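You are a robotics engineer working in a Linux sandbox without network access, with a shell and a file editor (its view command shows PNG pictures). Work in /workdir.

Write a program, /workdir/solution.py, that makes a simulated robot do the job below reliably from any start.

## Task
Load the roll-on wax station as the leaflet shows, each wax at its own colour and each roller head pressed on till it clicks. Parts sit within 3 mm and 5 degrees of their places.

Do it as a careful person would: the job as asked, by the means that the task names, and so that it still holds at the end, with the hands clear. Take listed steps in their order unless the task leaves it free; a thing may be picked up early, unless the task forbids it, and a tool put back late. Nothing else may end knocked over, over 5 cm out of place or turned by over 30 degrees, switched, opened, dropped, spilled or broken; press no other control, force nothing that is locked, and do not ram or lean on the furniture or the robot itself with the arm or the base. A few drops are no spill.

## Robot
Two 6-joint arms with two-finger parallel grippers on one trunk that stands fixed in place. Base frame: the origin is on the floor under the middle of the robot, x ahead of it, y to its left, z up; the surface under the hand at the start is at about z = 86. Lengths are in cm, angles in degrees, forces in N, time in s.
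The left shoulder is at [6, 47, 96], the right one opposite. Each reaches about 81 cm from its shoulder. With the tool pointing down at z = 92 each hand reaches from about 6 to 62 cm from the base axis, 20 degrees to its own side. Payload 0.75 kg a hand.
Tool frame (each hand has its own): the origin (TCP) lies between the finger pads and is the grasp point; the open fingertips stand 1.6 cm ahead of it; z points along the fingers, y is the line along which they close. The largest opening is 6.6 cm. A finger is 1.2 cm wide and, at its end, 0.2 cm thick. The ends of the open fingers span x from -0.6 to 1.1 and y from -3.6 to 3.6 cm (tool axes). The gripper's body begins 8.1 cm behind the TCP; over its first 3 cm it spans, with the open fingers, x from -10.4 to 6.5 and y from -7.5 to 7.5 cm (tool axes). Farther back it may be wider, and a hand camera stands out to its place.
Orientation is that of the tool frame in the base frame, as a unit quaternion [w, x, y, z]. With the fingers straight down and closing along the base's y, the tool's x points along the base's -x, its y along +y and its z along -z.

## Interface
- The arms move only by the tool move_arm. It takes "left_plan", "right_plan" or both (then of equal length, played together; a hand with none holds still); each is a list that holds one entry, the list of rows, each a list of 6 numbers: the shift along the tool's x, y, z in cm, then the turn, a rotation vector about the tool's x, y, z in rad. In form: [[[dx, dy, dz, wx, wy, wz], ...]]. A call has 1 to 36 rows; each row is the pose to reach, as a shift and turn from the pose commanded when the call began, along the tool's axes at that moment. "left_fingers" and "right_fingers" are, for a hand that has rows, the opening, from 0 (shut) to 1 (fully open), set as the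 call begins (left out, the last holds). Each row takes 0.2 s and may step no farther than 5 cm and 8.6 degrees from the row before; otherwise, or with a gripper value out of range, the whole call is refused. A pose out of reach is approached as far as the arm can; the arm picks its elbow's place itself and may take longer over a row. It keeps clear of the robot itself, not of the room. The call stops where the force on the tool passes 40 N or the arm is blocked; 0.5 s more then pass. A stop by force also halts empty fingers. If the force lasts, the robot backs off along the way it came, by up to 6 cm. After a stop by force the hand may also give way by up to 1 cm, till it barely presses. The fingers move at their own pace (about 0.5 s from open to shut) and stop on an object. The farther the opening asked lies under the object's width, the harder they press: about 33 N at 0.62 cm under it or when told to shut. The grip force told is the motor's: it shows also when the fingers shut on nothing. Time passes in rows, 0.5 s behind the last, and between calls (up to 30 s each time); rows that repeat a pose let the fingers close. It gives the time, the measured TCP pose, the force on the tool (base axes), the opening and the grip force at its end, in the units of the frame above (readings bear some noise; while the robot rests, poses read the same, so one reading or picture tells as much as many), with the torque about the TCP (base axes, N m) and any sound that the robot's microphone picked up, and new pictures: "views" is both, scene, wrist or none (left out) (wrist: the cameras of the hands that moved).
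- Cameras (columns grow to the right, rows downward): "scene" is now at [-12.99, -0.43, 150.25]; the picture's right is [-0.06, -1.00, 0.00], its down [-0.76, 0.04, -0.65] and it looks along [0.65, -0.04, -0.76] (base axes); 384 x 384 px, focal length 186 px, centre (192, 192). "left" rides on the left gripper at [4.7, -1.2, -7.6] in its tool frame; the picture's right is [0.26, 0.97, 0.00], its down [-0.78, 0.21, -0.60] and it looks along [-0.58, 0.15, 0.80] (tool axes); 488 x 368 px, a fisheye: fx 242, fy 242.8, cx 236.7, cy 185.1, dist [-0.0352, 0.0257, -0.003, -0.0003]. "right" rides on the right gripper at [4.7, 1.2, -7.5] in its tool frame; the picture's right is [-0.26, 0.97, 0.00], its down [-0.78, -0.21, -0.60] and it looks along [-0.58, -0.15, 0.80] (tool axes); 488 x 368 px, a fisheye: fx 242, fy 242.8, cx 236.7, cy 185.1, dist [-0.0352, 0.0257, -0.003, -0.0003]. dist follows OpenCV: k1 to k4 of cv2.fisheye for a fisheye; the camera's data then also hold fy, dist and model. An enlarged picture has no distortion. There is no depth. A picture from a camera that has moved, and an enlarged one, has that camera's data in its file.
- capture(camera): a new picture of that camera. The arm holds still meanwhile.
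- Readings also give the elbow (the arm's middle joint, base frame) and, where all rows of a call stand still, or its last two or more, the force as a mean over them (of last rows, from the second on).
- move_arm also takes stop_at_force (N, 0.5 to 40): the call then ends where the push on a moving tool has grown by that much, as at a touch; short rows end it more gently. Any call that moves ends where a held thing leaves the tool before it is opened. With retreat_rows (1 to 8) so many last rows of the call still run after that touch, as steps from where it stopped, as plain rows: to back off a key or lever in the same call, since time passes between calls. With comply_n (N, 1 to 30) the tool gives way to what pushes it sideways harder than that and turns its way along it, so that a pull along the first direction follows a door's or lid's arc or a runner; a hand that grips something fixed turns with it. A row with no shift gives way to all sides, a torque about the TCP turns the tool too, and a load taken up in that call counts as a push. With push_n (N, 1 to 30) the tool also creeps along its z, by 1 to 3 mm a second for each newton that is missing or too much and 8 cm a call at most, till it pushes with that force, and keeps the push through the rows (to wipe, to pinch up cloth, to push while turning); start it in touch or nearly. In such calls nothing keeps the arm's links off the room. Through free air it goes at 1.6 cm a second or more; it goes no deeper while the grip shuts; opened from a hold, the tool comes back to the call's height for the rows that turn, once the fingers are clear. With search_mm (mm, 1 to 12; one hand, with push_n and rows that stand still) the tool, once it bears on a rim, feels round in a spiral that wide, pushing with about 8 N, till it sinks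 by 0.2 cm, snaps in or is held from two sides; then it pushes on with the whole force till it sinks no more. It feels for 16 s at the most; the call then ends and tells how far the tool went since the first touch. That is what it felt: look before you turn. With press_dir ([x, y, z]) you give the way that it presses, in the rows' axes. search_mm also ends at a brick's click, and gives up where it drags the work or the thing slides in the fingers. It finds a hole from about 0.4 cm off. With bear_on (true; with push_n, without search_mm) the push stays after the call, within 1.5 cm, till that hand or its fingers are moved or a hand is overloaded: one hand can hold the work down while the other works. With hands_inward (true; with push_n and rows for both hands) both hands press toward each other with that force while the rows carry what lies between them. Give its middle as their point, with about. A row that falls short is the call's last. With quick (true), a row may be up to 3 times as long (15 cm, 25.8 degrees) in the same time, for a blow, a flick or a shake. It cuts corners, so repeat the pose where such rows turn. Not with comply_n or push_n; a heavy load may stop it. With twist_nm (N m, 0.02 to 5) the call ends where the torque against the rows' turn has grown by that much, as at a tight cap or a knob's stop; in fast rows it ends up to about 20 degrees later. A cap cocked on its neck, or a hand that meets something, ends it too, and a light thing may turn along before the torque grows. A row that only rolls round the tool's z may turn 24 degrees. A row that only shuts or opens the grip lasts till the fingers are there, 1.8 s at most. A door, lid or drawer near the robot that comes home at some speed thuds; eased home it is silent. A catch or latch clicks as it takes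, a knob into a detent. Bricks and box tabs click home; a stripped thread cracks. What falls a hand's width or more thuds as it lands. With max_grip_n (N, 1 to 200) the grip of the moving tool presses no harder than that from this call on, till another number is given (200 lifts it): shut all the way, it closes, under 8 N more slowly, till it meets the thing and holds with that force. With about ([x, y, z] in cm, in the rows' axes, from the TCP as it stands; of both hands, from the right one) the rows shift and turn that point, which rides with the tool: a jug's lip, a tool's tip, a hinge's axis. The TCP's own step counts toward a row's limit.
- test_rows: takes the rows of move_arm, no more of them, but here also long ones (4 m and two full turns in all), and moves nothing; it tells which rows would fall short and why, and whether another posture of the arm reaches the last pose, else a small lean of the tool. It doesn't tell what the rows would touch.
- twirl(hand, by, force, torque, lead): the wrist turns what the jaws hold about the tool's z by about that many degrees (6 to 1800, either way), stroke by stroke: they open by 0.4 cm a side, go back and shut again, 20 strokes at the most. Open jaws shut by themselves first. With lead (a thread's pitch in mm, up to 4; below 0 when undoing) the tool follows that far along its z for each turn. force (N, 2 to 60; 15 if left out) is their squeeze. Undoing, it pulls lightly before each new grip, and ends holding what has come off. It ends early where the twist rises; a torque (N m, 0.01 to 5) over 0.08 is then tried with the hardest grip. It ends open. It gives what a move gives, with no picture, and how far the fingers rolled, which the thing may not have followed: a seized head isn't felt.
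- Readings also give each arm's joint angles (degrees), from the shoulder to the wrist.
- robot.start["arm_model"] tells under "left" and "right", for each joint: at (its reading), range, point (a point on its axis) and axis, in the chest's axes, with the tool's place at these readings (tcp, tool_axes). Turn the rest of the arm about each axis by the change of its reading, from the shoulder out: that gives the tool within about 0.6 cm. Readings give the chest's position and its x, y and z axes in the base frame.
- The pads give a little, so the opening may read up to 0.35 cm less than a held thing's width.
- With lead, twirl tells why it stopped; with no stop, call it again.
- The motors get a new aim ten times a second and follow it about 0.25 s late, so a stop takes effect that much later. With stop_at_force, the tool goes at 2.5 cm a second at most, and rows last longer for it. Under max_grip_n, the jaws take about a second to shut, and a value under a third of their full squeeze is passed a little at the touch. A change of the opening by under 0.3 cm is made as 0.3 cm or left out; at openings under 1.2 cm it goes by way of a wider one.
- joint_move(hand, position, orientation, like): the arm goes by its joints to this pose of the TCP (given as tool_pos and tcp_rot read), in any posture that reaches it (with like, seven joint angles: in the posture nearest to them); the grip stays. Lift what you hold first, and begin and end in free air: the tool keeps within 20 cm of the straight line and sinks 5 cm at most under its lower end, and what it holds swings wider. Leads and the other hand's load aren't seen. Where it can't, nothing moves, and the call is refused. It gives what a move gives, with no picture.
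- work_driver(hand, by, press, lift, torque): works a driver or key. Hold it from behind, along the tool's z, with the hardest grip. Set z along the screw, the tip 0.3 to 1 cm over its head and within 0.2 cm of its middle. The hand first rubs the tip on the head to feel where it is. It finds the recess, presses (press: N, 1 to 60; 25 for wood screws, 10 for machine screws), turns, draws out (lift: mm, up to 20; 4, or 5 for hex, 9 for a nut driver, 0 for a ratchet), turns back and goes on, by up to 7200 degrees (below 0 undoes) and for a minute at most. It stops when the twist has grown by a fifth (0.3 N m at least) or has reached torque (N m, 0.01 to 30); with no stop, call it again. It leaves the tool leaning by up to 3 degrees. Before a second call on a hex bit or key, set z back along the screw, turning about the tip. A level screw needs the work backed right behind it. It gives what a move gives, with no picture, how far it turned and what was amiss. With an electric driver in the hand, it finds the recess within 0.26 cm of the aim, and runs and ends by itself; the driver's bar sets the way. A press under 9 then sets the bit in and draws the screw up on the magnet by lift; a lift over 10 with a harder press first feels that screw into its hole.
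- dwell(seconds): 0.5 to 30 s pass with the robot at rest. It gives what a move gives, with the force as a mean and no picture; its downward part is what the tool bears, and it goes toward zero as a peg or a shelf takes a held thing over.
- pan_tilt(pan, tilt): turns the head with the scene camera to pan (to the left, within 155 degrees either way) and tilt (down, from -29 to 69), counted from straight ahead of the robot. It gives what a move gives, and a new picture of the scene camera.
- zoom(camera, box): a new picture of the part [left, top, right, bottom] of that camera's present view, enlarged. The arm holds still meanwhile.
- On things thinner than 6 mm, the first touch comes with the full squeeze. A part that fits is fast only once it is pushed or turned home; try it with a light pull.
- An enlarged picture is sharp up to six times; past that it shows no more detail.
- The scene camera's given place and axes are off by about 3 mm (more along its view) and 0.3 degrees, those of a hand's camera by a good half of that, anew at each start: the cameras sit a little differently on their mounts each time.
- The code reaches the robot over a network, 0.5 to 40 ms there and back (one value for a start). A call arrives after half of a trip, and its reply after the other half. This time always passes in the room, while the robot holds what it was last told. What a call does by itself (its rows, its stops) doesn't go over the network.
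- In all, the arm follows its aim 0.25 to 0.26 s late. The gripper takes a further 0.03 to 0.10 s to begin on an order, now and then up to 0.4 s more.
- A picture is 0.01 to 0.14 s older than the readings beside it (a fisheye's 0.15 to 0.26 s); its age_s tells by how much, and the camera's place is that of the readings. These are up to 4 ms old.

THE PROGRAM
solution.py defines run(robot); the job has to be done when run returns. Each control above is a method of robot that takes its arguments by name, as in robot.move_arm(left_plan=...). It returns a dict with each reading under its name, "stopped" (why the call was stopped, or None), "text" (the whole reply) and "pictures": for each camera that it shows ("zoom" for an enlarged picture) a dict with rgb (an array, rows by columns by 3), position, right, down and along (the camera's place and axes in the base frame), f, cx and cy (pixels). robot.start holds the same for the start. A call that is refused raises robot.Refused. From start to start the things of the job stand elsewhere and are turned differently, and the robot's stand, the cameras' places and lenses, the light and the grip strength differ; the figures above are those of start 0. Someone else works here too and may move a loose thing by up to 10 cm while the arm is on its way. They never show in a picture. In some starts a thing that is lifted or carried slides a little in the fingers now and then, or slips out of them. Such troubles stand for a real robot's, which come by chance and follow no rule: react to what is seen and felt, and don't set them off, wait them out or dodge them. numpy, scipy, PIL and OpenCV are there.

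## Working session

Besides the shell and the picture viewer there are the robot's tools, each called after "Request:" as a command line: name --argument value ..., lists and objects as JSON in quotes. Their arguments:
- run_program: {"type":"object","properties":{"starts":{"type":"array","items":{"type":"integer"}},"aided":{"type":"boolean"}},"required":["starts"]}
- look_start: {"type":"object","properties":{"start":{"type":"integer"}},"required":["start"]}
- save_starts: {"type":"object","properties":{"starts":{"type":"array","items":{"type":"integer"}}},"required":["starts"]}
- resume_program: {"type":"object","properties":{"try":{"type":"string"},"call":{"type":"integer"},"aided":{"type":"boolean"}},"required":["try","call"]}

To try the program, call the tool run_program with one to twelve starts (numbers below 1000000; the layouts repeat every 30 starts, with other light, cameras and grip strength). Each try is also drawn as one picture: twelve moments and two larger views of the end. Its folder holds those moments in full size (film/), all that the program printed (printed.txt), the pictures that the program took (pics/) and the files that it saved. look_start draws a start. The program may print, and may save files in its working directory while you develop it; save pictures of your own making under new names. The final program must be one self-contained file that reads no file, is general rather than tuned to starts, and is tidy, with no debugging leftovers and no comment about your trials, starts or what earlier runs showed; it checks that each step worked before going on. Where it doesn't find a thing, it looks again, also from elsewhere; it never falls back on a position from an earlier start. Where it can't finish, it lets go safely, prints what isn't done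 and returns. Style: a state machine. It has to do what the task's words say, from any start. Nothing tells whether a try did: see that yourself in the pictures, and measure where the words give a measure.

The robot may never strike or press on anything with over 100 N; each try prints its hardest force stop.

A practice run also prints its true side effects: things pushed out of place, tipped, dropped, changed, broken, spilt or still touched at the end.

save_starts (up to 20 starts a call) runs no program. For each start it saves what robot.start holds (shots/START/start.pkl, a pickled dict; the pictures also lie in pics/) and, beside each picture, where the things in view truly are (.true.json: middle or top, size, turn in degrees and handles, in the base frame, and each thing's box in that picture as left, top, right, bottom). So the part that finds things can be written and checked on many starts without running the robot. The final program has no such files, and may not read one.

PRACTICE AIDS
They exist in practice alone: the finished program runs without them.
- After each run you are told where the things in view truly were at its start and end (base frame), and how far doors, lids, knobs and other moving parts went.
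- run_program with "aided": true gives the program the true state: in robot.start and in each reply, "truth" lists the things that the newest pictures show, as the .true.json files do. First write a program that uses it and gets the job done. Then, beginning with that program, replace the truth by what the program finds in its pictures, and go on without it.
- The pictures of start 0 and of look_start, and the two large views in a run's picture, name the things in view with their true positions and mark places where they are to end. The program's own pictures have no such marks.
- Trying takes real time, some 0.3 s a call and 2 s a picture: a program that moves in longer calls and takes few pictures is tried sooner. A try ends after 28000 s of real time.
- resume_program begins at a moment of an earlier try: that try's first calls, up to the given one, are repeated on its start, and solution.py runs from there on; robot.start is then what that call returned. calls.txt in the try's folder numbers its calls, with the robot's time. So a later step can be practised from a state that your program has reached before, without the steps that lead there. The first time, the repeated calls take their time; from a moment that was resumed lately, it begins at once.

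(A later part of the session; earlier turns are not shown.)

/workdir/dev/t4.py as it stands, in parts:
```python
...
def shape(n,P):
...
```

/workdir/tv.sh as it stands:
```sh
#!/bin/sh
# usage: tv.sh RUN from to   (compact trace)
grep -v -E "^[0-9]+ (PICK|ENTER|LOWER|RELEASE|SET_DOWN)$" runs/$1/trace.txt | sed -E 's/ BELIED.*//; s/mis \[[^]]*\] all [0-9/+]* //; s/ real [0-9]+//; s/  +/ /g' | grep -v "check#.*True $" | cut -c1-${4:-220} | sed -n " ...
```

Request:
run_program --starts '[1,3,8,12,15,16,17,18]'

```text
start 1: the program ran to its end; ended at 1454 s after 878 calls; force stops 0; side effects: rw cover1 on the floor; picture: runs/017_start1/film.png
truly, at the start (base frame, cm): wax heater dock middle [42.1, 28.5, 87.7], turned -101.0 degrees; cartridge heater middle [46.0, 8.4, 91.3], turned -115.0 degrees; honey wax refill middle [39.0, -12.5, 92.0], turned -92.0 degrees; dust cover middle [32.9, -22.1, 87.7], turned -92.0 degrees; cartridge heater middle [45.9, -2.9, 91.3], turned -92.0 degrees; rose wax refill middle [39.7, 7.1, 92.0], turned -92.0 degrees; dust cover middle [39.2, -19.5, 87.7], turned 168.0 degrees; cartridge heater middle [45.5, -12.7, 91.3], turned -92.0 degrees; azulene wax refill middle [39.2, -5.0, 92.0], turned -141.0 degrees; dust cover middle [43.0, -24.7, 87.7], turned -7.0 degrees; yellow roller head middle [33.3, -2.5, 87.8], turned -92.0 degrees; pink roller head middle [32.9, -12.2, 87.8], turned -92.0 degrees; blue roller head middle [33.6, 7.3, 87.8], turned -92.0 degrees; waxing parts tray middle [39.7, -7.6, 86.4], turned -92.0 degrees; practice pad middle [59.5, 10.0, 87.1], turned -90.0 degrees; open clay mask tub middle [58.0, 32.0, 87.5], turned -90.0 degrees
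truly, at the end (base frame, cm): wax heater dock middle [42.1, 28.5, 87.7], turned -101.0 degrees; cartridge heater middle [41.6, 20.4, 92.3], turned -100.0 degrees; honey wax refill middle [44.6, 36.2, 94.6], turned 79.0 degrees; dust cover middle [34.5, -4.4, 87.7], turned -60.0 degrees; cartridge heater middle [43.1, 28.2, 92.3], turned -100.0 degrees; rose wax refill middle [43.1, 28.2, 94.6], turned -100.0 degrees; cartridge heater middle [44.6, 36.2, 92.3], turned 80.0 degrees; azulene wax refill middle [41.6, 20.4, 94.6], turned -99.0 degrees; dust cover middle [43.1, -24.7, 87.7], turned -7.0 degrees; yellow roller head middle [44.6, 36.2, 100.8], turned 79.0 degrees; pink roller head middle [43.1, 28.2, 100.8], turned -100.0 degrees; blue roller head middle [41.6, 20.4, 100.8], turned -100.0 degrees; mask bowl middle [64.0, 50.0, 89.1], turned 90.0 degrees; open clay mask tub middle [58.0, 32.0, 87.5], turned -90.0 degrees; mask bowl middle [60.0, 64.0, 89.1], turned 90.0 degrees; bench scale tare button middle [68.1, 27.6, 87.9], slid to -0.0 (shut 0.0, open 0.2)
truly, parts that move: palettes drawer slides from 0 (shut) to 308 (open) mm: 0 at the start, 0 to 0 on the way, 0 at the end; bench scale tare button slides from 0 (shut) to 2 (open) mm: -0 at the start, -0 to -0 on the way, -0 at the end; sachets drawer slides from 0 (shut) to 308 (open) mm: 0 at the start, 0 to 0 on the way, 0 at the end
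DROP heater [44.17 .63 95.53]
ENTER: dropped
DROP rose refill [40.39 6.03 96.12]
ENTER: dropped
DROP cover [42.02 11.97 107.1]
ENTER: dropped
PICK: something has been moved
SEARCH: no free way for the left arm
SEARCH: no free way for the left arm
SEARCH: no free way for the left arm
SEARCH: no free way for the left arm
SEARCH: row 1 steps farther than a row can; nothing moved
RECOVER: row 1 steps farther than a row can; nothing moved
RECOVER: row 1 steps farther than a row can; nothing moved
RECOVER: row 1 steps farther than a row can; nothing moved
RECOVER: row 1 steps farther than a row can; nothing moved
RECOVER: row 1 steps farther than a row can; nothing moved
RECOVER: row 1 steps farther than a row can; nothing moved
RECOVER: row 5 steps farther than a row can; nothing moved
RECOVER: row 5 steps farther than a row can; nothing moved
RECOVER: row 5 steps farther than a row can; nothing moved
RECOVER: row 5 steps farther than a row can; nothing moved
RECOVER: row 5 steps farther than a row can; nothing moved
RECOVER: row 5 steps farther than a row can; nothing moved
RECOVER: row 5 steps farther than a row can; nothing moved
RECOVER: row 5 steps farther than a row can; nothing moved
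RECOVER: row 5 steps farther than a row can; nothing moved
RECOVER: row 5 steps farther than a row can; nothing moved
RECOVER: row 5 steps farther than a row can; nothing moved
RECOVER: row 5 steps farther than a row can; nothing moved
RECOVER: row 5 steps farther than a row can; nothing moved
Not done: honey cover, rose cover, azulene cover
real 2578 s, moves 19, troubles 28

start 3: the program ran to its end; ended at 1216 s after 849 calls; force stops 0; side effects: none; picture: runs/017_start3/film.png
truly, at the start (base frame, cm): wax heater dock middle [37.3, 30.7, 87.7], turned -96.0 degrees; cartridge heater middle [43.8, 9.3, 91.3], turned -87.0 degrees; honey wax refill middle [38.5, -8.5, 92.0], turned -90.0 degrees; dust cover middle [34.2, -22.1, 87.7], turned -73.0 degrees; cartridge heater middle [44.4, -0.5, 91.3], turned -87.0 degrees; rose wax refill middle [37.0, 4.5, 92.0], turned -5.0 degrees; dust cover middle [39.5, -20.4, 87.7], turned -87.0 degrees; cartridge heater middle [44.9, -10.3, 91.3], turned -87.0 degrees; azulene wax refill middle [37.9, -0.9, 92.0], turned -87.0 degrees; dust cover middle [45.7, -20.1, 87.7], turned -87.0 degrees; yellow roller head middle [30.9, -3.3, 87.5], turned 102.0 degrees; pink roller head middle [33.1, -13.2, 87.5], turned -143.0 degrees; blue roller head middle [31.2, 8.6, 87.8], turned -87.0 degrees; waxing parts tray middle [38.7, -5.7, 86.4], turned -87.0 degrees; practice pad middle [59.5, -11.0, 87.1], turned -90.0 degrees; palettes drawer middle [45.4, -1.0, 74.2], slid to 0.0 (shut 0.0, open 30.8)
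truly, at the end (base frame, cm): wax heater dock middle [37.3, 30.7, 87.7], turned -96.0 degrees; cartridge heater middle [37.4, 22.6, 92.3], turned -96.0 degrees; honey wax refill middle [39.1, 38.5, 94.6], turned 83.0 degrees; dust cover middle [39.2, 38.4, 101.1], turned 84.0 degrees; cartridge heater middle [38.2, 30.5, 92.3], turned -96.0 degrees; rose wax refill middle [38.2, 30.5, 94.6], turned -96.0 degrees; dust cover middle [38.2, 30.5, 101.1], turned -95.0 degrees; cartridge heater middle [39.1, 38.5, 92.3], turned 84.0 degrees; azulene wax refill middle [37.4, 22.6, 94.6], turned -96.0 degrees; dust cover middle [37.4, 22.5, 101.1], turned -95.0 degrees; yellow roller head middle [39.1, 38.5, 100.8], turned -97.0 degrees; pink roller head middle [38.2, 30.5, 100.8], turned 85.0 degrees; blue roller head middle [37.4, 22.6, 100.8], turned -95.0 degrees; wax station leaflet middle [37.6, 68.8, 99.3], turned -87.0 degrees
truly, parts that move: palettes drawer slides from 0 (shut) to 308 (open) mm: 0 at the start, 0 to 0 on the way, 0 at the end; sachets drawer slides from 0 (shut) to 308 (open) mm: 0 at the start, 0 to 0 on the way, 0 at the end; bench scale tare button slides from 0 (shut) to 2 (open) mm: -0 at the start, -0 to -0 on the way, -0 at the end; lash cases drawer slides from 0 (shut) to 308 (open) mm: 0 at the start, 0 to 0 on the way, 0 at the end
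DROP honey refill [41.67 11.6 109]
ENTER: dropped
DROP azulene head [31.79 9 90.97]
ENTER: dropped
PICK: something has been moved
DROP cover [37 -8.82 93.89]
SET_DOWN: dropped
The wax station is loaded.
real 2189 s, moves 23, troubles 4

start 8: the program ran to its end; ended at 1621 s after 912 calls; force stops 0; side effects: none; picture: runs/017_start8/film.png
truly, at the start (base frame, cm): wax heater dock middle [33.8, 35.2, 87.7], turned 108.0 degrees; cartridge heater middle [39.6, 10.6, 91.3], turned -93.0 degrees; honey wax refill middle [33.3, -11.2, 92.0], turned -67.0 degrees; dust cover middle [26.0, -18.2, 87.7], turned -93.0 degrees; cartridge heater middle [39.1, 0.8, 91.3], turned -93.0 degrees; rose wax refill middle [33.1, 10.9, 92.0], turned -93.0 degrees; dust cover middle [32.2, -18.5, 87.7], turned -93.0 degrees; cartridge heater middle [38.6, -9.0, 91.3], turned -93.0 degrees; azulene wax refill middle [32.6, 1.1, 92.0], turned -93.0 degrees; dust cover middle [40.0, -21.3, 87.7], turned 76.0 degrees; yellow roller head middle [25.4, 0.5, 87.6], turned -137.0 degrees; pink roller head middle [26.1, -8.4, 87.8], turned -93.0 degrees; blue roller head middle [27.0, 11.2, 87.8], turned -93.0 degrees; waxing parts tray middle [32.9, -3.8, 86.4], turned -93.0 degrees; practice pad middle [54.5, 15.0, 87.1], turned -90.0 degrees; open clay mask tub middle [53.0, 37.0, 87.5], turned -90.0 degrees
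truly, at the end (base frame, cm): wax heater dock middle [33.8, 35.2, 87.7], turned 108.0 degrees; cartridge heater middle [35.3, 27.3, 92.3], turned -72.0 degrees; honey wax refill middle [35.2, 27.3, 94.6], turned -72.0 degrees; dust cover middle [26.0, -18.2, 87.7], turned -93.0 degrees; cartridge heater middle [32.8, 34.9, 92.3], turned -72.0 degrees; rose wax refill middle [32.8, 34.8, 94.6], turned -72.0 degrees; dust cover middle [32.2, -18.5, 87.7], turned -93.0 degrees; cartridge heater middle [30.4, 42.5, 92.3], turned 108.0 degrees; azulene wax refill middle [30.3, 42.4, 94.6], turned -72.0 degrees; dust cover middle [40.0, -21.3, 87.7], turned 76.0 degrees; yellow roller head middle [35.2, 27.3, 100.8], turned -72.0 degrees; pink roller head middle [32.8, 34.8, 100.8], turned -72.0 degrees; blue roller head middle [30.3, 42.4, 100.8], turned -72.0 degrees; open clay mask tub middle [53.0, 37.0, 87.5], turned -90.0 degrees; wax station leaflet middle [33.9, 73.6, 99.3], turned -84.0 degrees; facial sponge middle [52.0, -25.0, 87.2]
truly, parts that move: palettes drawer slides from 0 (shut) to 308 (open) mm: 0 at the start, 0 to 0 on the way, 0 at the end; bench scale tare button slides from 0 (shut) to 2 (open) mm: -0 at the start, -0 to -0 on the way, -0 at the end; sachets drawer slides from 0 (shut) to 308 (open) mm: 0 at the start, 0 to 0 on the way, 0 at the end; lash cases drawer slides from 0 (shut) to 308 (open) mm: 0 at the start, 0 to 0 on the way, 0 at the end; ampoules drawer slides from 0 (shut) to 308 (open) mm: 0 at the start, 0 to 0 on the way, 0 at the end
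DROP azulene refill [33.04 1.76 96.19]
ENTER: dropped
DROP honey head [25.65 1.88 92.95]
SET_DOWN: dropped
PICK: something has been moved
PICK: something has been moved
PICK: something has been moved
PICK: something has been moved
PICK: something has been moved
PICK: something has been moved
PICK: something has been moved
PICK: something has been moved
PICK: something has been moved
PICK: something has been moved
PICK: something has been moved
PICK: something has been moved
PICK: something has been moved
PICK: something has been moved
PICK: something has been moved
PICK: something has been moved
PICK: something has been moved
PICK: something has been moved
PICK: something has been moved
PICK: something has been moved
PICK: something has been moved
PICK: something has been moved
PICK: something has been moved
Not done: honey cover, rose cover, azulene cover
real 2654 s, moves 37, troubles 25

start 12: the program ran to its end; ended at 351 s after 208 calls; force stops 0; side effects: none; picture: runs/017_start12/film.png
truly, at the start (base frame, cm): wax heater dock middle [37.2, 31.4, 87.7], turned 111.0 degrees; cartridge heater middle [44.9, 8.9, 91.3], turned -92.0 degrees; honey wax refill middle [36.0, -13.5, 92.0], turned 124.0 degrees; dust cover middle [31.5, -20.0, 87.7], turned -92.0 degrees; cartridge heater middle [44.5, -0.9, 91.3], turned -92.0 degrees; rose wax refill middle [38.4, 9.1, 92.0], turned -92.0 degrees; dust cover middle [37.7, -20.3, 87.7], turned -92.0 degrees; cartridge heater middle [44.1, -10.7, 91.3], turned -92.0 degrees; azulene wax refill middle [38.0, -0.7, 92.0], turned -92.0 degrees; dust cover middle [43.9, -20.5, 87.7], turned -92.0 degrees; yellow roller head middle [31.2, -2.2, 87.5], turned 179.0 degrees; pink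 roller head middle [30.1, -10.4, 87.5], turned 93.0 degrees; blue roller head middle [32.3, 9.4, 87.8], turned -92.0 degrees; waxing parts tray middle [38.3, -5.6, 86.4], turned -92.0 degrees; practice pad middle [59.5, -11.0, 87.1], turned -90.0 degrees; palettes drawer middle [45.4, -1.0, 74.2], slid to 0.0 (shut 0.0, open 30.8)
truly, at the end (base frame, cm): wax heater dock middle [37.2, 31.4, 87.7], turned 111.0 degrees; cartridge heater middle [39.2, 23.5, 92.3], turned -69.0 degrees; honey wax refill middle [36.0, -13.5, 92.0], turned 124.0 degrees; dust cover middle [31.5, -20.0, 87.7], turned -92.0 degrees; cartridge heater middle [50.1, -0.1, 89.3], turned -80.0 degrees; rose wax refill middle [38.4, 9.1, 92.0], turned -92.0 degrees; dust cover middle [37.7, -20.3, 87.7], turned -92.0 degrees; cartridge heater middle [36.2, 31.0, 92.3], turned 111.0 degrees; azulene wax refill middle [32.8, 2.4, 92.0], turned 0.0 degrees; dust cover middle [43.9, -20.5, 87.7], turned -92.0 degrees; yellow roller head middle [31.2, -2.2, 87.5], turned 179.0 degrees; pink roller head middle [30.1, -10.4, 87.5], turned 93.0 degrees; blue roller head middle [32.3, 9.4, 87.8], turned -92.0 degrees; wax station leaflet middle [39.5, 69.7, 99.3], turned -91.0 degrees; facial sponge middle [57.0, -30.0, 87.2]
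truly, parts that move: palettes drawer slides from 0 (shut) to 308 (open) mm: 0 at the start, 0 to 0 on the way, 0 at the end; bench scale tare button slides from 0 (shut) to 2 (open) mm: -0 at the start, -0 to -0 on the way, -0 at the end; sachets drawer slides from 0 (shut) to 308 (open) mm: 0 at the start, 0 to 0 on the way, 0 at the end
DROP heater [44.49 2.23 105.21]
ENTER: dropped
Not done: honey refill, honey head, honey cover, rose refill, rose head, rose cover, azulene heater, azulene refill, azulene head, azulene cover
real 791 s, moves 5, troubles 1

start 15: the program ran to its end; ended at 1575 s after 945 calls; force stops 3, the hardest at 46 N; side effects: rw cover0 is still touched; picture: runs/017_start15/film.png
truly, at the start (base frame, cm): wax heater dock middle [38.5, 26.4, 87.7], turned -92.0 degrees; cartridge heater middle [42.8, -0.8, 91.3], turned 83.0 degrees; honey wax refill middle [33.1, -18.0, 92.0], turned -94.0 degrees; dust cover middle [26.7, -27.3, 87.7], turned -94.0 degrees; cartridge heater middle [39.8, -11.0, 91.3], turned 178.0 degrees; rose wax refill middle [34.6, 1.6, 92.0], turned -94.0 degrees; dust cover middle [32.9, -27.8, 87.7], turned -94.0 degrees; cartridge heater middle [38.9, -20.4, 91.3], turned 71.0 degrees; azulene wax refill middle [33.9, -8.2, 92.0], turned -94.0 degrees; dust cover middle [39.1, -28.2, 87.7], turned -94.0 degrees; yellow roller head middle [27.8, -7.7, 87.8], turned -94.0 degrees; pink roller head middle [28.5, -14.0, 87.5], turned -128.0 degrees; blue roller head middle [27.9, -2.5, 87.5], turned -18.0 degrees; waxing parts tray middle [34.0, -13.1, 86.4], turned -94.0 degrees; facial sponge middle [52.0, -35.0, 87.2]; practice pad middle [54.5, -16.0, 87.1], turned -90.0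 degrees
truly, at the end (base frame, cm): wax heater dock middle [38.5, 26.4, 87.7], turned -92.0 degrees; cartridge heater middle [39.3, 18.3, 92.3], turned 88.0 degrees; honey wax refill middle [39.8, 34.5, 94.6], turned 87.0 degrees; dust cover middle [15.6, 10.7, 84.6], turned -3.0 degrees; cartridge heater middle [39.5, 26.4, 92.3], turned 88.0 degrees; rose wax refill middle [39.5, 26.3, 94.6], turned -91.0 degrees; dust cover middle [33.0, -28.1, 87.7], turned -94.0 degrees; cartridge heater middle [39.8, 34.4, 92.3], turned 88.0 degrees; azulene wax refill middle [39.3, 18.3, 94.6], turned -92.0 degrees; dust cover middle [39.2, -28.6, 87.7], turned -95.0 degrees; yellow roller head middle [39.8, 34.5, 100.8], turned 88.0 degrees; pink roller head middle [39.5, 26.3, 100.8], turned 89.0 degrees; blue roller head middle [39.3, 18.3, 100.8], turned 88.0 degrees; wax station leaflet middle [32.8, 66.4, 99.3], turned -88.0 degrees; facial sponge middle [52.0, -35.0, 87.2]; waxing parts tray middle [34.2, -12.6, 86.4], turned -95.0 degrees
truly, parts that move: palettes drawer slides from 0 (shut) to 308 (open) mm: 0 at the start, 0 to 0 on the way, 0 at the end; bench scale tare button slides from 0 (shut) to 2 (open) mm: -0 at the start, -0 to -0 on the way, -0 at the end; sachets drawer slides from 0 (shut) to 308 (open) mm: 0 at the start, 0 to 0 on the way, 0 at the end; ampoules drawer slides from 0 (shut) to 308 (open) mm: 0 at the start, 0 to 0 on the way, 0 at the end; lash cases drawer slides from 0 (shut) to 308 (open) mm: 0 at the start, 0 to 0 on the way, 0 at the end
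DROP heater [39.27 -10.8 97.47]
SET_DOWN: dropped
DROP azulene refill [35.23 -6.86 96.42]
ENTER: dropped
PICK: something has been moved
DROP cover [28.98 -2.5 92.59]
ENTER: dropped
PICK: missed the cover
PICK: missed the cover
ENTER: the left arm stopped: stopped in row 5 (left hand): the force on the tool passed its limit at 46 N (the readings are from after the stop); the commanded pose is now the measured one
PICK: missed the cover
PICK: the cover isn't where it was
PICK: missed the cover
ENTER: the left arm stopped: stopped in row 5 (left hand): the force on the tool passed its limit at 42 N (the readings are from after the stop); the commanded pose is now the measured one
ENTER: the left arm stopped: stopped in row 5 (left hand): the force on the tool passed its limit at 40 N (the readings are from after the stop); the commanded pose is now the measured one
Not done: honey cover, rose cover, azulene cover
real 2850 s, moves 27, troubles 12

start 16: the program ran to its end; ended at 1066 s after 721 calls; force stops 0; side effects: none; picture: runs/017_start16/film.png
truly, at the start (base frame, cm): wax heater dock middle [33.2, 35.1, 87.7], turned -89.0 degrees; cartridge heater middle [41.1, 11.6, 91.3], turned -92.0 degrees; honey wax refill middle [32.7, -8.4, 92.0], turned 116.0 degrees; dust cover middle [28.0, -17.4, 87.7], turned -92.0 degrees; cartridge heater middle [40.8, 1.8, 91.3], turned -92.0 degrees; rose wax refill middle [34.6, 11.8, 92.0], turned -92.0 degrees; dust cover middle [34.2, -17.6, 87.7], turned -92.0 degrees; cartridge heater middle [41.6, -6.5, 91.3], turned -72.0 degrees; azulene wax refill middle [35.1, 6.0, 92.0], turned -8.0 degrees; dust cover middle [40.4, -21.2, 87.7], turned 13.0 degrees; yellow roller head middle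 [28.2, 2.2, 87.8], turned -92.0 degrees; pink roller head middle [27.9, -7.6, 87.8], turned -92.0 degrees; blue roller head middle [28.5, 12.0, 87.8], turned -92.0 degrees; waxing parts tray middle [34.6, -2.9, 86.4], turned -92.0 degrees; practice pad middle [54.5, -6.0, 87.1], turned -90.0 degrees; facial sponge middle [52.0, -25.0, 87.2]
truly, at the end (base frame, cm): wax heater dock middle [33.2, 35.1, 87.7], turned -89.0 degrees; cartridge heater middle [34.2, 27.1, 92.3], turned -90.0 degrees; honey wax refill middle [34.0, 43.0, 94.6], turned 91.0 degrees; dust cover middle [34.1, 35.0, 101.2], turned -90.0 degrees; cartridge heater middle [34.2, 35.1, 92.3], turned -89.0 degrees; rose wax refill middle [34.1, 35.1, 94.6], turned -89.0 degrees; dust cover middle [34.2, 27.1, 101.1], turned -89.0 degrees; cartridge heater middle [34.1, 43.1, 92.3], turned 91.0 degrees; azulene wax refill middle [34.2, 27.2, 94.6], turned -89.0 degrees; dust cover middle [34.1, 43.0, 101.2], turned 90.0 degrees; yellow roller head middle [34.0, 43.0, 100.8], turned 90.0 degrees; pink roller head middle [34.1, 35.1, 100.8], turned -89.0 degrees; blue roller head middle [34.2, 27.2, 100.8], turned -89.0 degrees; open clay mask tub middle [53.0, 37.0, 87.5], turned -90.0 degrees; facial sponge middle [52.0, -25.0, 87.2]; facial sponge middle [55.0, -34.0, 87.2]
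truly, parts that move: palettes drawer slides from 0 (shut) to 308 (open) mm: 0 at the start, 0 to 0 on the way, 0 at the end; bench scale tare button slides from 0 (shut) to 2 (open) mm: -0 at the start, -0 to -0 on the way, -0 at the end; sachets drawer slides from 0 (shut) to 308 (open) mm: 0 at the start, 0 to 0 on the way, 0 at the end; sonic cleansing brush power switch turns from -10 (shut) to 10 (open) degrees: -10 at the start, -10 to -10 on the way, -10 at the end; ampoules drawer slides from 0 (shut) to 308 (open) mm: 0 at the start, 0 to 0 on the way, 0 at the end
DROP heater [41.21 1.16 95.38]
SET_DOWN: dropped
DROP honey refill [33.01 -9.05 98.08]
ENTER: dropped
DROP cover [28 -17.74 90.33]
ENTER: dropped
The wax station is loaded.
real 1996 s, moves 20, troubles 3

start 17: the program ran to its end; ended at 1539 s after 1096 calls; force stops 0; side effects: none; picture: runs/017_start17/film.png
truly, at the start (base frame, cm): wax heater dock middle [39.1, 17.0, 87.7], turned 83.0 degrees; cartridge heater middle [41.1, -4.2, 91.3], turned -89.0 degrees; honey wax refill middle [35.0, -24.0, 92.0], turned -89.0 degrees; dust cover middle [29.5, -33.9, 87.7], turned -89.0 degrees; cartridge heater middle [41.3, -14.0, 91.3], turned -89.0 degrees; rose wax refill middle [27.4, -13.1, 92.0], turned -88.0 degrees; dust cover middle [35.6, -33.8, 87.7], turned -89.0 degrees; cartridge heater middle [41.5, -23.8, 91.3], turned -89.0 degrees; azulene wax refill middle [35.0, -10.7, 92.0], turned 137.0 degrees; dust cover middle [41.8, -33.6, 87.7], turned -89.0 degrees; yellow roller head middle [34.3, -17.2, 87.5], turned 15.0 degrees; pink roller head middle [28.9, -24.1, 87.8], turned -89.0 degrees; blue roller head middle [30.8, -3.6, 87.5], turned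 -89.0 degrees; waxing parts tray middle [35.4, -19.1, 86.4], turned -89.0 degrees; practice pad middle [54.5, -21.0, 87.1], turned -90.0 degrees; practice pad middle [54.5, 0.0, 87.1], turned -90.0 degrees
truly, at the end (base frame, cm): wax heater dock middle [39.1, 17.0, 87.7], turned 83.0 degrees; cartridge heater middle [37.2, 9.1, 92.3], turned -97.0 degrees; honey wax refill middle [37.2, 9.1, 94.6], turned -98.0 degrees; dust cover middle [38.9, 25.1, 101.1], turned 85.0 degrees; cartridge heater middle [38.1, 17.1, 92.3], turned -96.0 degrees; rose wax refill middle [38.1, 17.2, 94.6], turned 84.0 degrees; dust cover middle [38.1, 17.2, 101.1], turned -95.0 degrees; cartridge heater middle [39.0, 25.1, 92.3], turned 83.0 degrees; azulene wax refill middle [38.9, 25.1, 94.6], turned -97.0 degrees; dust cover middle [37.2, 9.1, 101.1], turned 83.0 degrees; yellow roller head middle [37.2, 9.1, 100.8], turned -98.0 degrees; pink roller head middle [38.1, 17.2, 100.8], turned -96.0 degrees; blue roller head middle [38.9, 25.1, 100.8], turned -95.0 degrees; wax station leaflet middle [35.0, 56.0, 99.3], turned -99.0 degrees; waxing parts tray middle [35.3, -18.9, 86.4], turned -89.0 degrees; facial sponge middle [52.0, -40.0, 87.2]
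truly, parts that move: palettes drawer slides from 0 (shut) to 308 (open) mm: 0 at the start, 0 to 0 on the way, 0 at the end; bench scale tare button slides from 0 (shut) to 2 (open) mm: -0 at the start, -0 to -0 on the way, -0 at the end; sachets drawer slides from 0 (shut) to 308 (open) mm: 0 at the start, 0 to 0 on the way, 0 at the end; ampoules drawer slides from 0 (shut) to 308 (open) mm: 0 at the start, 0 to 0 on the way, 0 at the end
DROP heater [41.62 -14.14 105.99]
SET_DOWN: dropped
DROP rose refill [27.81 -13.57 96.72]
SET_DOWN: dropped
DROP honey head [28.54 -10.45 90.85]
ENTER: dropped
The wax station is loaded.
real 2684 s, moves 27, troubles 3

start 18: the program ran to its end; ended at 794 s after 335 calls; force stops 0; side effects: none; picture: runs/017_start18/film.png
truly, at the start (base frame, cm): wax heater dock middle [42.7, 29.9, 87.7], turned -95.0 degrees; cartridge heater middle [45.3, 3.2, 91.3], turned -91.0 degrees; honey wax refill middle [38.5, -16.3, 92.0], turned -91.0 degrees; dust cover middle [32.6, -26.0, 87.7], turned -91.0 degrees; cartridge heater middle [45.1, -6.6, 91.3], turned -91.0 degrees; rose wax refill middle [35.5, 6.7, 92.0], turned 13.0 degrees; dust cover middle [38.8, -26.1, 87.7], turned -91.0 degrees; cartridge heater middle [45.0, -16.4, 91.3], turned -91.0 degrees; azulene wax refill middle [37.5, -8.4, 92.0], turned 169.0 degrees; dust cover middle [45.0, -26.2, 87.7], turned -91.0 degrees; yellow roller head middle [32.1, -14.7, 87.5], turned -42.0 degrees; pink roller head middle [32.9, -20.5, 87.5], turned -2.0 degrees; blue roller head middle [32.2, -3.3, 87.5], turned 85.0 degrees; waxing parts tray middle [39.0, -11.4, 86.4], turned -91.0 degrees; practice pad middle [59.5, 10.0, 87.1], turned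 -90.0 degrees; palettes drawer middle [45.4, -1.0, 74.2], slid to 0.0 (shut 0.0, open 30.8)
truly, at the end (base frame, cm): wax heater dock middle [42.7, 29.9, 87.7], turned -95.0 degrees; cartridge heater middle [43.3, 2.7, 88.2], turned -132.0 degrees; honey wax refill middle [38.5, -16.3, 92.0], turned -91.0 degrees; dust cover middle [32.6, -26.0, 87.7], turned -91.0 degrees; cartridge heater middle [39.2, 10.3, 89.7], turned -44.0 degrees; rose wax refill middle [32.5, 1.6, 87.8], turned -146.0 degrees; dust cover middle [38.8, -26.1, 87.7], turned -91.0 degrees; cartridge heater middle [43.0, 21.8, 92.3], turned -95.0 degrees; azulene wax refill middle [44.9, -15.5, 92.0], turned -149.0 degrees; dust cover middle [45.0, -26.2, 87.7], turned -91.0 degrees; yellow roller head middle [32.1, -14.7, 87.5], turned -42.0 degrees; pink roller head middle [32.9, -20.5, 87.5], turned -2.0 degrees; blue roller head middle [30.7, -5.0, 87.5], turned 89.0 degrees; wax station leaflet middle [37.8, 70.8, 99.3], turned -94.0 degrees; waxing parts tray middle [39.0, -11.4, 86.4], turned -91.0 degrees
truly, parts that move: palettes drawer slides from 0 (shut) to 308 (open) mm: 0 at the start, 0 to 0 on the way, 0 at the end; sachets drawer slides from 0 (shut) to 308 (open) mm: 0 at the start, 0 to 0 on the way, 0 at the end; bench scale tare button slides from 0 (shut) to 2 (open) mm: -0 at the start, -0 to -0 on the way, -0 at the end
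DROP heater [45.65 3.28 96.61]
ENTER: dropped
SET_DOWN: something has been moved
SET_DOWN: something has been moved
DROP rose refill [32.93 1.12 94.7]
SET_DOWN: dropped
PICK: the azulene head isn't where it was
PICK: the azulene head isn't where it was
PICK: the heater isn't where it was
PICK: the heater isn't where it was
Not done: honey heater, honey refill, honey head, honey cover, rose heater, rose refill, rose head, rose cover, azulene refill, azulene head, azulene cover
real 1458 s, moves 10, troubles 8
```

```bash
cd /workdir; ./tv.sh 017_start8 1 3000 200 | grep -v -E " (steer|go) " | grep -B3 -A22 -m1 "LOST cover\|LOST dock\|LOST tray"; echo ======; ./tv.sh 017_start1 1 3000 200 | grep -v -E " (steer|go) " | grep -A48 -m1 "DROP cover"
```

```text
751 look#98 l | head [-.05 -.02 .03][.3 .1 -.3] 103/142+71/114 | tool [-.01 .01 .01][-.1 .1 -.1] 42/92+60/77
751 check#99 True hrefi:17/26 rrefi:10/15 rhead:91/139 ahead:71/116
751 MOVE cover [25.98 -17.87 87.63] left final [35.11 27.75 99.95] tilt 40 w 2.8 cost 5.3 call 521
767 LOST dock [33.76 35.53 87.69]
767 check#100 False hheat:10/44 rhead:30/57 ahead:75/131
767 TROUBLE Trouble('something has been moved')
767 RECOVER
784 SEARCH
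785 FOUND dock [33.75 35.55 87.65] up [0 .01 1]
785 find#102 ('dock', 'tray') missing []
785 MOVE cover [25.98 -17.87 87.63] left final [35.26 27.76 99.88] tilt 40 w 2.8 cost 5.3 call 538
805 LOST dock [33.75 35.55 87.65]
805 check#103 False hheat:5/38 rhead:20/42 ahead:69/121
805 TROUBLE Trouble('something has been moved')
805 RECOVER
822 SEARCH
823 FOUND dock [33.75 35.55 87.65] up [0 .01 1]
823 find#105 ('dock', 'tray') missing []
823 MOVE cover [25.98 -17.87 87.63] left final [35.27 27.77 99.88] tilt 40 w 2.8 cost 5.3 call 555
844 LOST dock [33.75 35.55 87.65]
844 check#106 False hheat:7/42 rhead:25/52 ahead:72/131
844 TROUBLE Trouble('something has been moved')
844 RECOVER
860 SEARCH
861 FOUND dock [33.75 35.55 87.65] up [0 .01 1]
861 find#108 ('dock', 'tray') missing []
======
855 DROP cover [42.02 11.97 107.1] low 19.5 up [-.1 -.02 .99]
857 REPLY 619 None {'heard': 'thud, thud'}
858 TROUBLE Trouble('dropped')
858 RECOVER
859 LOST cover [41.71 12.06 107.07]
868 check#115 True rhead:86/133
868 SEARCH
870 find#116 ('refill', 'heater') missing []
876 down#117 right [.4 .6 -1.4 -1.2 .2 2.7] 349/522
887 down#118 left [1.8 2 -2.3 -1.1 2.9 .7] 816/1157
887 find#119 ('heater', 'refill', 'head', 'cover') missing ['cover']
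923 down#120 right [.6 1.1 -2.6 -1.2 1.1 2.9] 225/234
934 down#121 left [1.1 3 -4.6 -.8 4.2 -.3] 536/773
934 find#122 ('heater', 'refill', 'head', 'cover') missing ['cover']
934 SEARCH
976 find#123 ('refill', 'heater') missing []
987 down#124 right [.1 .9 -2.2 -.6 1.2 2.6] 364/385
995 down#125 left [1.2 1.8 -1.4 -.6 1.7 .1] 626/802
995 FOUND cover [68.13 32.47 87.08] up [.02 .01 1]
995 find#126 ('heater', 'refill', 'head', 'cover') missing []
995 MOVE cover [33.32 -22.07 87.59] right to [34.58 -4.45 86.4] tilt 20 w 2.8 cost 5.1 call 662
1034 LOST cover [33.32 -22.07 87.59]
1034 check#127 False rhead:113/172 ccove:8/125 ccove:154/276
1034 TROUBLE Trouble('something has been moved')
1034 RECOVER
1049 check#128 True rhead:115/172 ccove:145/276
1049 SEARCH
1050 find#129 ('refill', 'heater') missing []
1053 down#130 right [.2 -.4 .8 -.7 -1.5 2.8] 188/219
1064 down#131 left [1.4 -1.3 2.7 -.4 .2 .5] 175/256
1064 FOUND cover [37.85 -15.64 87.59] up [0 -.02 1]
1064 find#132 ('heater', 'refill', 'head', 'cover') missing []
1064 MOVE cover [37.85 -15.64 87.59] right to [34.58 -4.45 86.4] tilt 20 w 2.8 cost 4.9 call 684
1107 check#133 True rhead:90/133 ccove:125/239
1107 look#134 r | cover [-.05 0 0][0 .2 .5] 114/116+107/125 | tool [.09 -.06 .23][0 .2 -.7] 52/95+96/96
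1116 check#135 True rhead:89/133 ccove:145/240
1116 look#136 r | tool [-.25 .14 -.14][.3 .6 -.2] 51/93+96/96 | hold [.05 .01 -.01][-.3 -.4 .2] 68/82+79/81
1126 look#137 r | cover [-.13 -.2 .03][-.1 -0 1] 115/115+98/101 | tool [.25 -.19 .23][-.1 -.7 -1] 42/95+96/96
1126 LOST cover [68.13 32.47 87.08]
1126 check#138 False rhead:90/133 ccove:120/239
1126 SEARCH
1140 find#139 ('refill', 'heater') missing []
1146 down#140 right [.4 .7 -1.5 -1.1 .3 2.7] 438/624
1158 down#141 left [.9 2.1 -2.6 -3.1 -.5 -2.5] 2/4
1158 find#142 ('heater', 'refill', 'head', 'cover') missing ['cover']
1182 down#143 right [.4 -.5 .2 -1.1 -.8 2.6] 321/371
1189 TROUBLE Trouble('no free way for the left arm')
1189 RECOVER
1196 check#144 True rhead:90/134
```

```bash
cd /workdir; cat > mo.py <<'E'
import cv2,numpy as np,sys
# mo.py cols RUN:n,n RUN:n ...
cols=int(sys.argv[1]); ims=[]
for a in sys.argv[2:]:
    run,ns=a.split(':')
    for n in ns.split(','):
        i=cv2.imread(f'runs/{run}/look{int(n):03d}.jpg'); cv2.putText(i,f'{run} {n}',(4,16),0,.55,(255,0,0),2); ims.append(i)
W=min(1900//cols,max(i.shape[1] for i in ims))
ims=[cv2.resize(i,None,fx=min(1,W/i.shape[1]),fy=min(1,W/i.shape[1]),interpolation=cv2.INTER_AREA) for i in ims]
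rows=[]
for k in range(0,len(ims),cols):
    r=ims[k:k+cols]; h=max(i.shape[0] for i in r)
    r=np.hstack([np.pad(i,((0,h-i.shape[0]),(0,max(0,W-i.shape[1])),(0,0)))[:,:W] for i in r]); rows.append(np.pad(r,((0,0),(0,W*cols-r.shape[1]),(0,0))))
cv2.imwrite('v/a.png',np.vstack(rows))
E
./tv.sh 017_start15 1 3000 170 | grep -v -E " (steer|go|check#.*True|find#|SEARCH|RECOVER)" | grep -A44 -m1 "DROP cover"; python3 mo.py 1 017_start8:100
```

```text
1031 DROP cover [28.98 -2.5 92.59] low 4.5 up [-.26 -.09 .96]
1034 TROUBLE Trouble('dropped')
1035 LOST cover [29.07 -2.44 92.6]
1052 down#130 right [-1.1 2 -3.1 1.8 2.1 -2.8] 620/834
1064 down#131 left [1.5 -.8 .8 -1.4 -.1 3.9] 728/952
1064 FOUND cover [27.76 -5.12 87.96] up [-.01 .05 1]
1064 MOVE cover [27.76 -5.12 87.96] left final [39.96 18.9 99.8] tilt 30 w 2.8 cost 0.6 call 691
1096 look#134 l | cover [.03 -.02 .01][.1 -.6 -.9] 77/136+88/122 | tool [-.24 -.49 -.34][-.1 1.1 .6] 47/92+76/96
1098 look#135 l | cover [.01 .1 .04][-.1 0 .1] 78/137+58/99 | tool [.01 .03 -.04][-.6 .1 .3] 50/92+77/96
1102 LOST cover [27.7 -5.07 88.01]
1102 TROUBLE Trouble('missed the cover')
1124 down#138 right [-1.1 1.4 -2 1.7 1.3 -2.8] 531/697
1137 down#139 left [1.1 -.6 .6 -1.2 .2 3.5] 632/835
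1137 FOUND cover [27.99 -5.25 87.88] up [-.01 .05 1]
1137 MOVE cover [27.99 -5.25 87.88] left final [39.96 18.9 99.8] tilt 31 w 2.8 cost 0.6 call 719
1162 look#142 l | cover [.01 -.01 .04][.2 0 -1.8] 70/136+93/120 | tool [-.14 -.28 -.17][-.2 .8 .4] 47/91+71/84
1168 LOST cover [28.01 -5.25 87.91]
1168 TROUBLE Trouble('missed the cover')
1189 down#145 right [-1.1 1.6 -2.4 1.7 1.5 -2.8] 506/647
1202 down#146 left [1 -.5 .3 -1.1 .4 3.4] 631/823
1202 FOUND cover [28.52 -5.33 87.86] up [.01 .04 1]
1202 MOVE cover [28.52 -5.33 87.86] left final [39.96 18.9 99.8] tilt 29 w 2.8 cost 0.7 call 745
1226 look#149 l | cover [-.04 -.17 -.09][-.5 -.7 .4] 89/137+81/121 | tool [.11 .01 .13][-.4 -.1 .1] 50/92+70/96
1239 look#151 l | dock [.03 -.02 .01][0 -0 .3] 61/65+151/170 | refill [-.02 .03 .08][.2 .1 .3] 13/16+11/15 | tool [-.02 -.04 -.02][.1 -.2 -.1] 25/95+11/59 | hold [.05 .17
1243 look#152 l | dock [-.01 0 .01][0 0 0] 51/58+214/236 | refill [-0 -.01 .01][.2 0 1.2] 4/16+10/15 | tool [.01 -0 0][.1 .1 0] 34/95+20/59 | hold [-.01 .02 .01][-.3 -.5 
1252 REPLY 768 stopped in row 5 (left hand): the force on the tool passed its limit at 46 N (the readings are from after the stop); the commanded pose is now the measured
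1252 TROUBLE Trouble('the left arm stopped: stopped in row 5 (left hand): the force on the tool passed its limit at 46 N (the readings are from after the stop); the comma
1270 look#155 l | tool [.01 .05 -.05][.2 -0 -.1] 50/95+0/0 | hold [-0 .05 -.03][-.3 -.4 .5] 39/68+0/0
1280 look#156 l | cover [-.32 -.14 -.01][.1 -0 -0] 107/136+0/0 | tool [-.01 -.04 -.2][.5 .3 -.2] 48/93+0/0
1280 MOVE cover [30.77 5.17 87.69] left final [39.93 18.83 99.77] tilt 10 w 2.8 cost 0.2 call 794
1283 look#159 l | cover [.16 -.1 -.03][-.2 -0 -.1] 65/115+57/74 | tool [-.02 .09 -.09][.9 -.4 .1] 51/92+66/77
1288 LOST cover [30.61 5.27 87.66]
1288 TROUBLE Trouble('missed the cover')
1309 down#162 right [-1.3 1 -1.7 1.8 1.1 -3.3] 739/1207
1322 down#163 left [2.4 -.4 .4 -2.1 .1 4.7] 837/1144
1322 FOUND cover [30.28 5.83 87.85] up [-.02 -.01 1]
1322 MOVE cover [30.28 5.83 87.85] left final [39.93 18.83 99.77] tilt 19 w 2.8 cost 0.1 call 820
1351 look#166 l | cover [.17 .1 -.02][.1 .1 -1.1] 62/116+9/19 | tool [0 .05 -.07][1 -.2 .4] 56/93+31/49
1351 LOST cover [30.45 5.94 87.83]
1351 TROUBLE Trouble("the cover isn't where it was")
1372 down#169 right [-1.5 1.3 -2.2 2 1.5 -3.6] 738/1173
1385 down#170 left [2.3 -.4 .3 -2 .1 4.6] 852/1149
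1385 FOUND cover [30.25 5.83 87.85] up [-.01 -.01 1]
1385 MOVE cover [30.25 5.83 87.85] left final [39.93 18.83 99.77] tilt 19 w 2.8 cost 0.1 call 843
1416 look#173 l | cover [.27 -.01 -.03][0 0 -1.4] 73/115+6/23 | tool [-.02 .13 -.17][1.7 .3 -.7] 47/92+43/43
```

View /workdir/v/a.png

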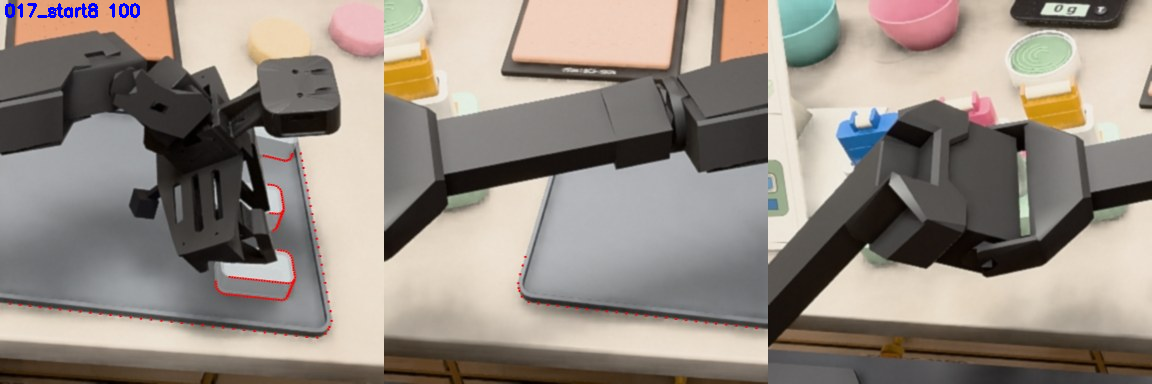

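```bash
cd /workdir; python3 mo.py 2 017_start15:134,149,152,156,159,166
```

```text
(no output)
```

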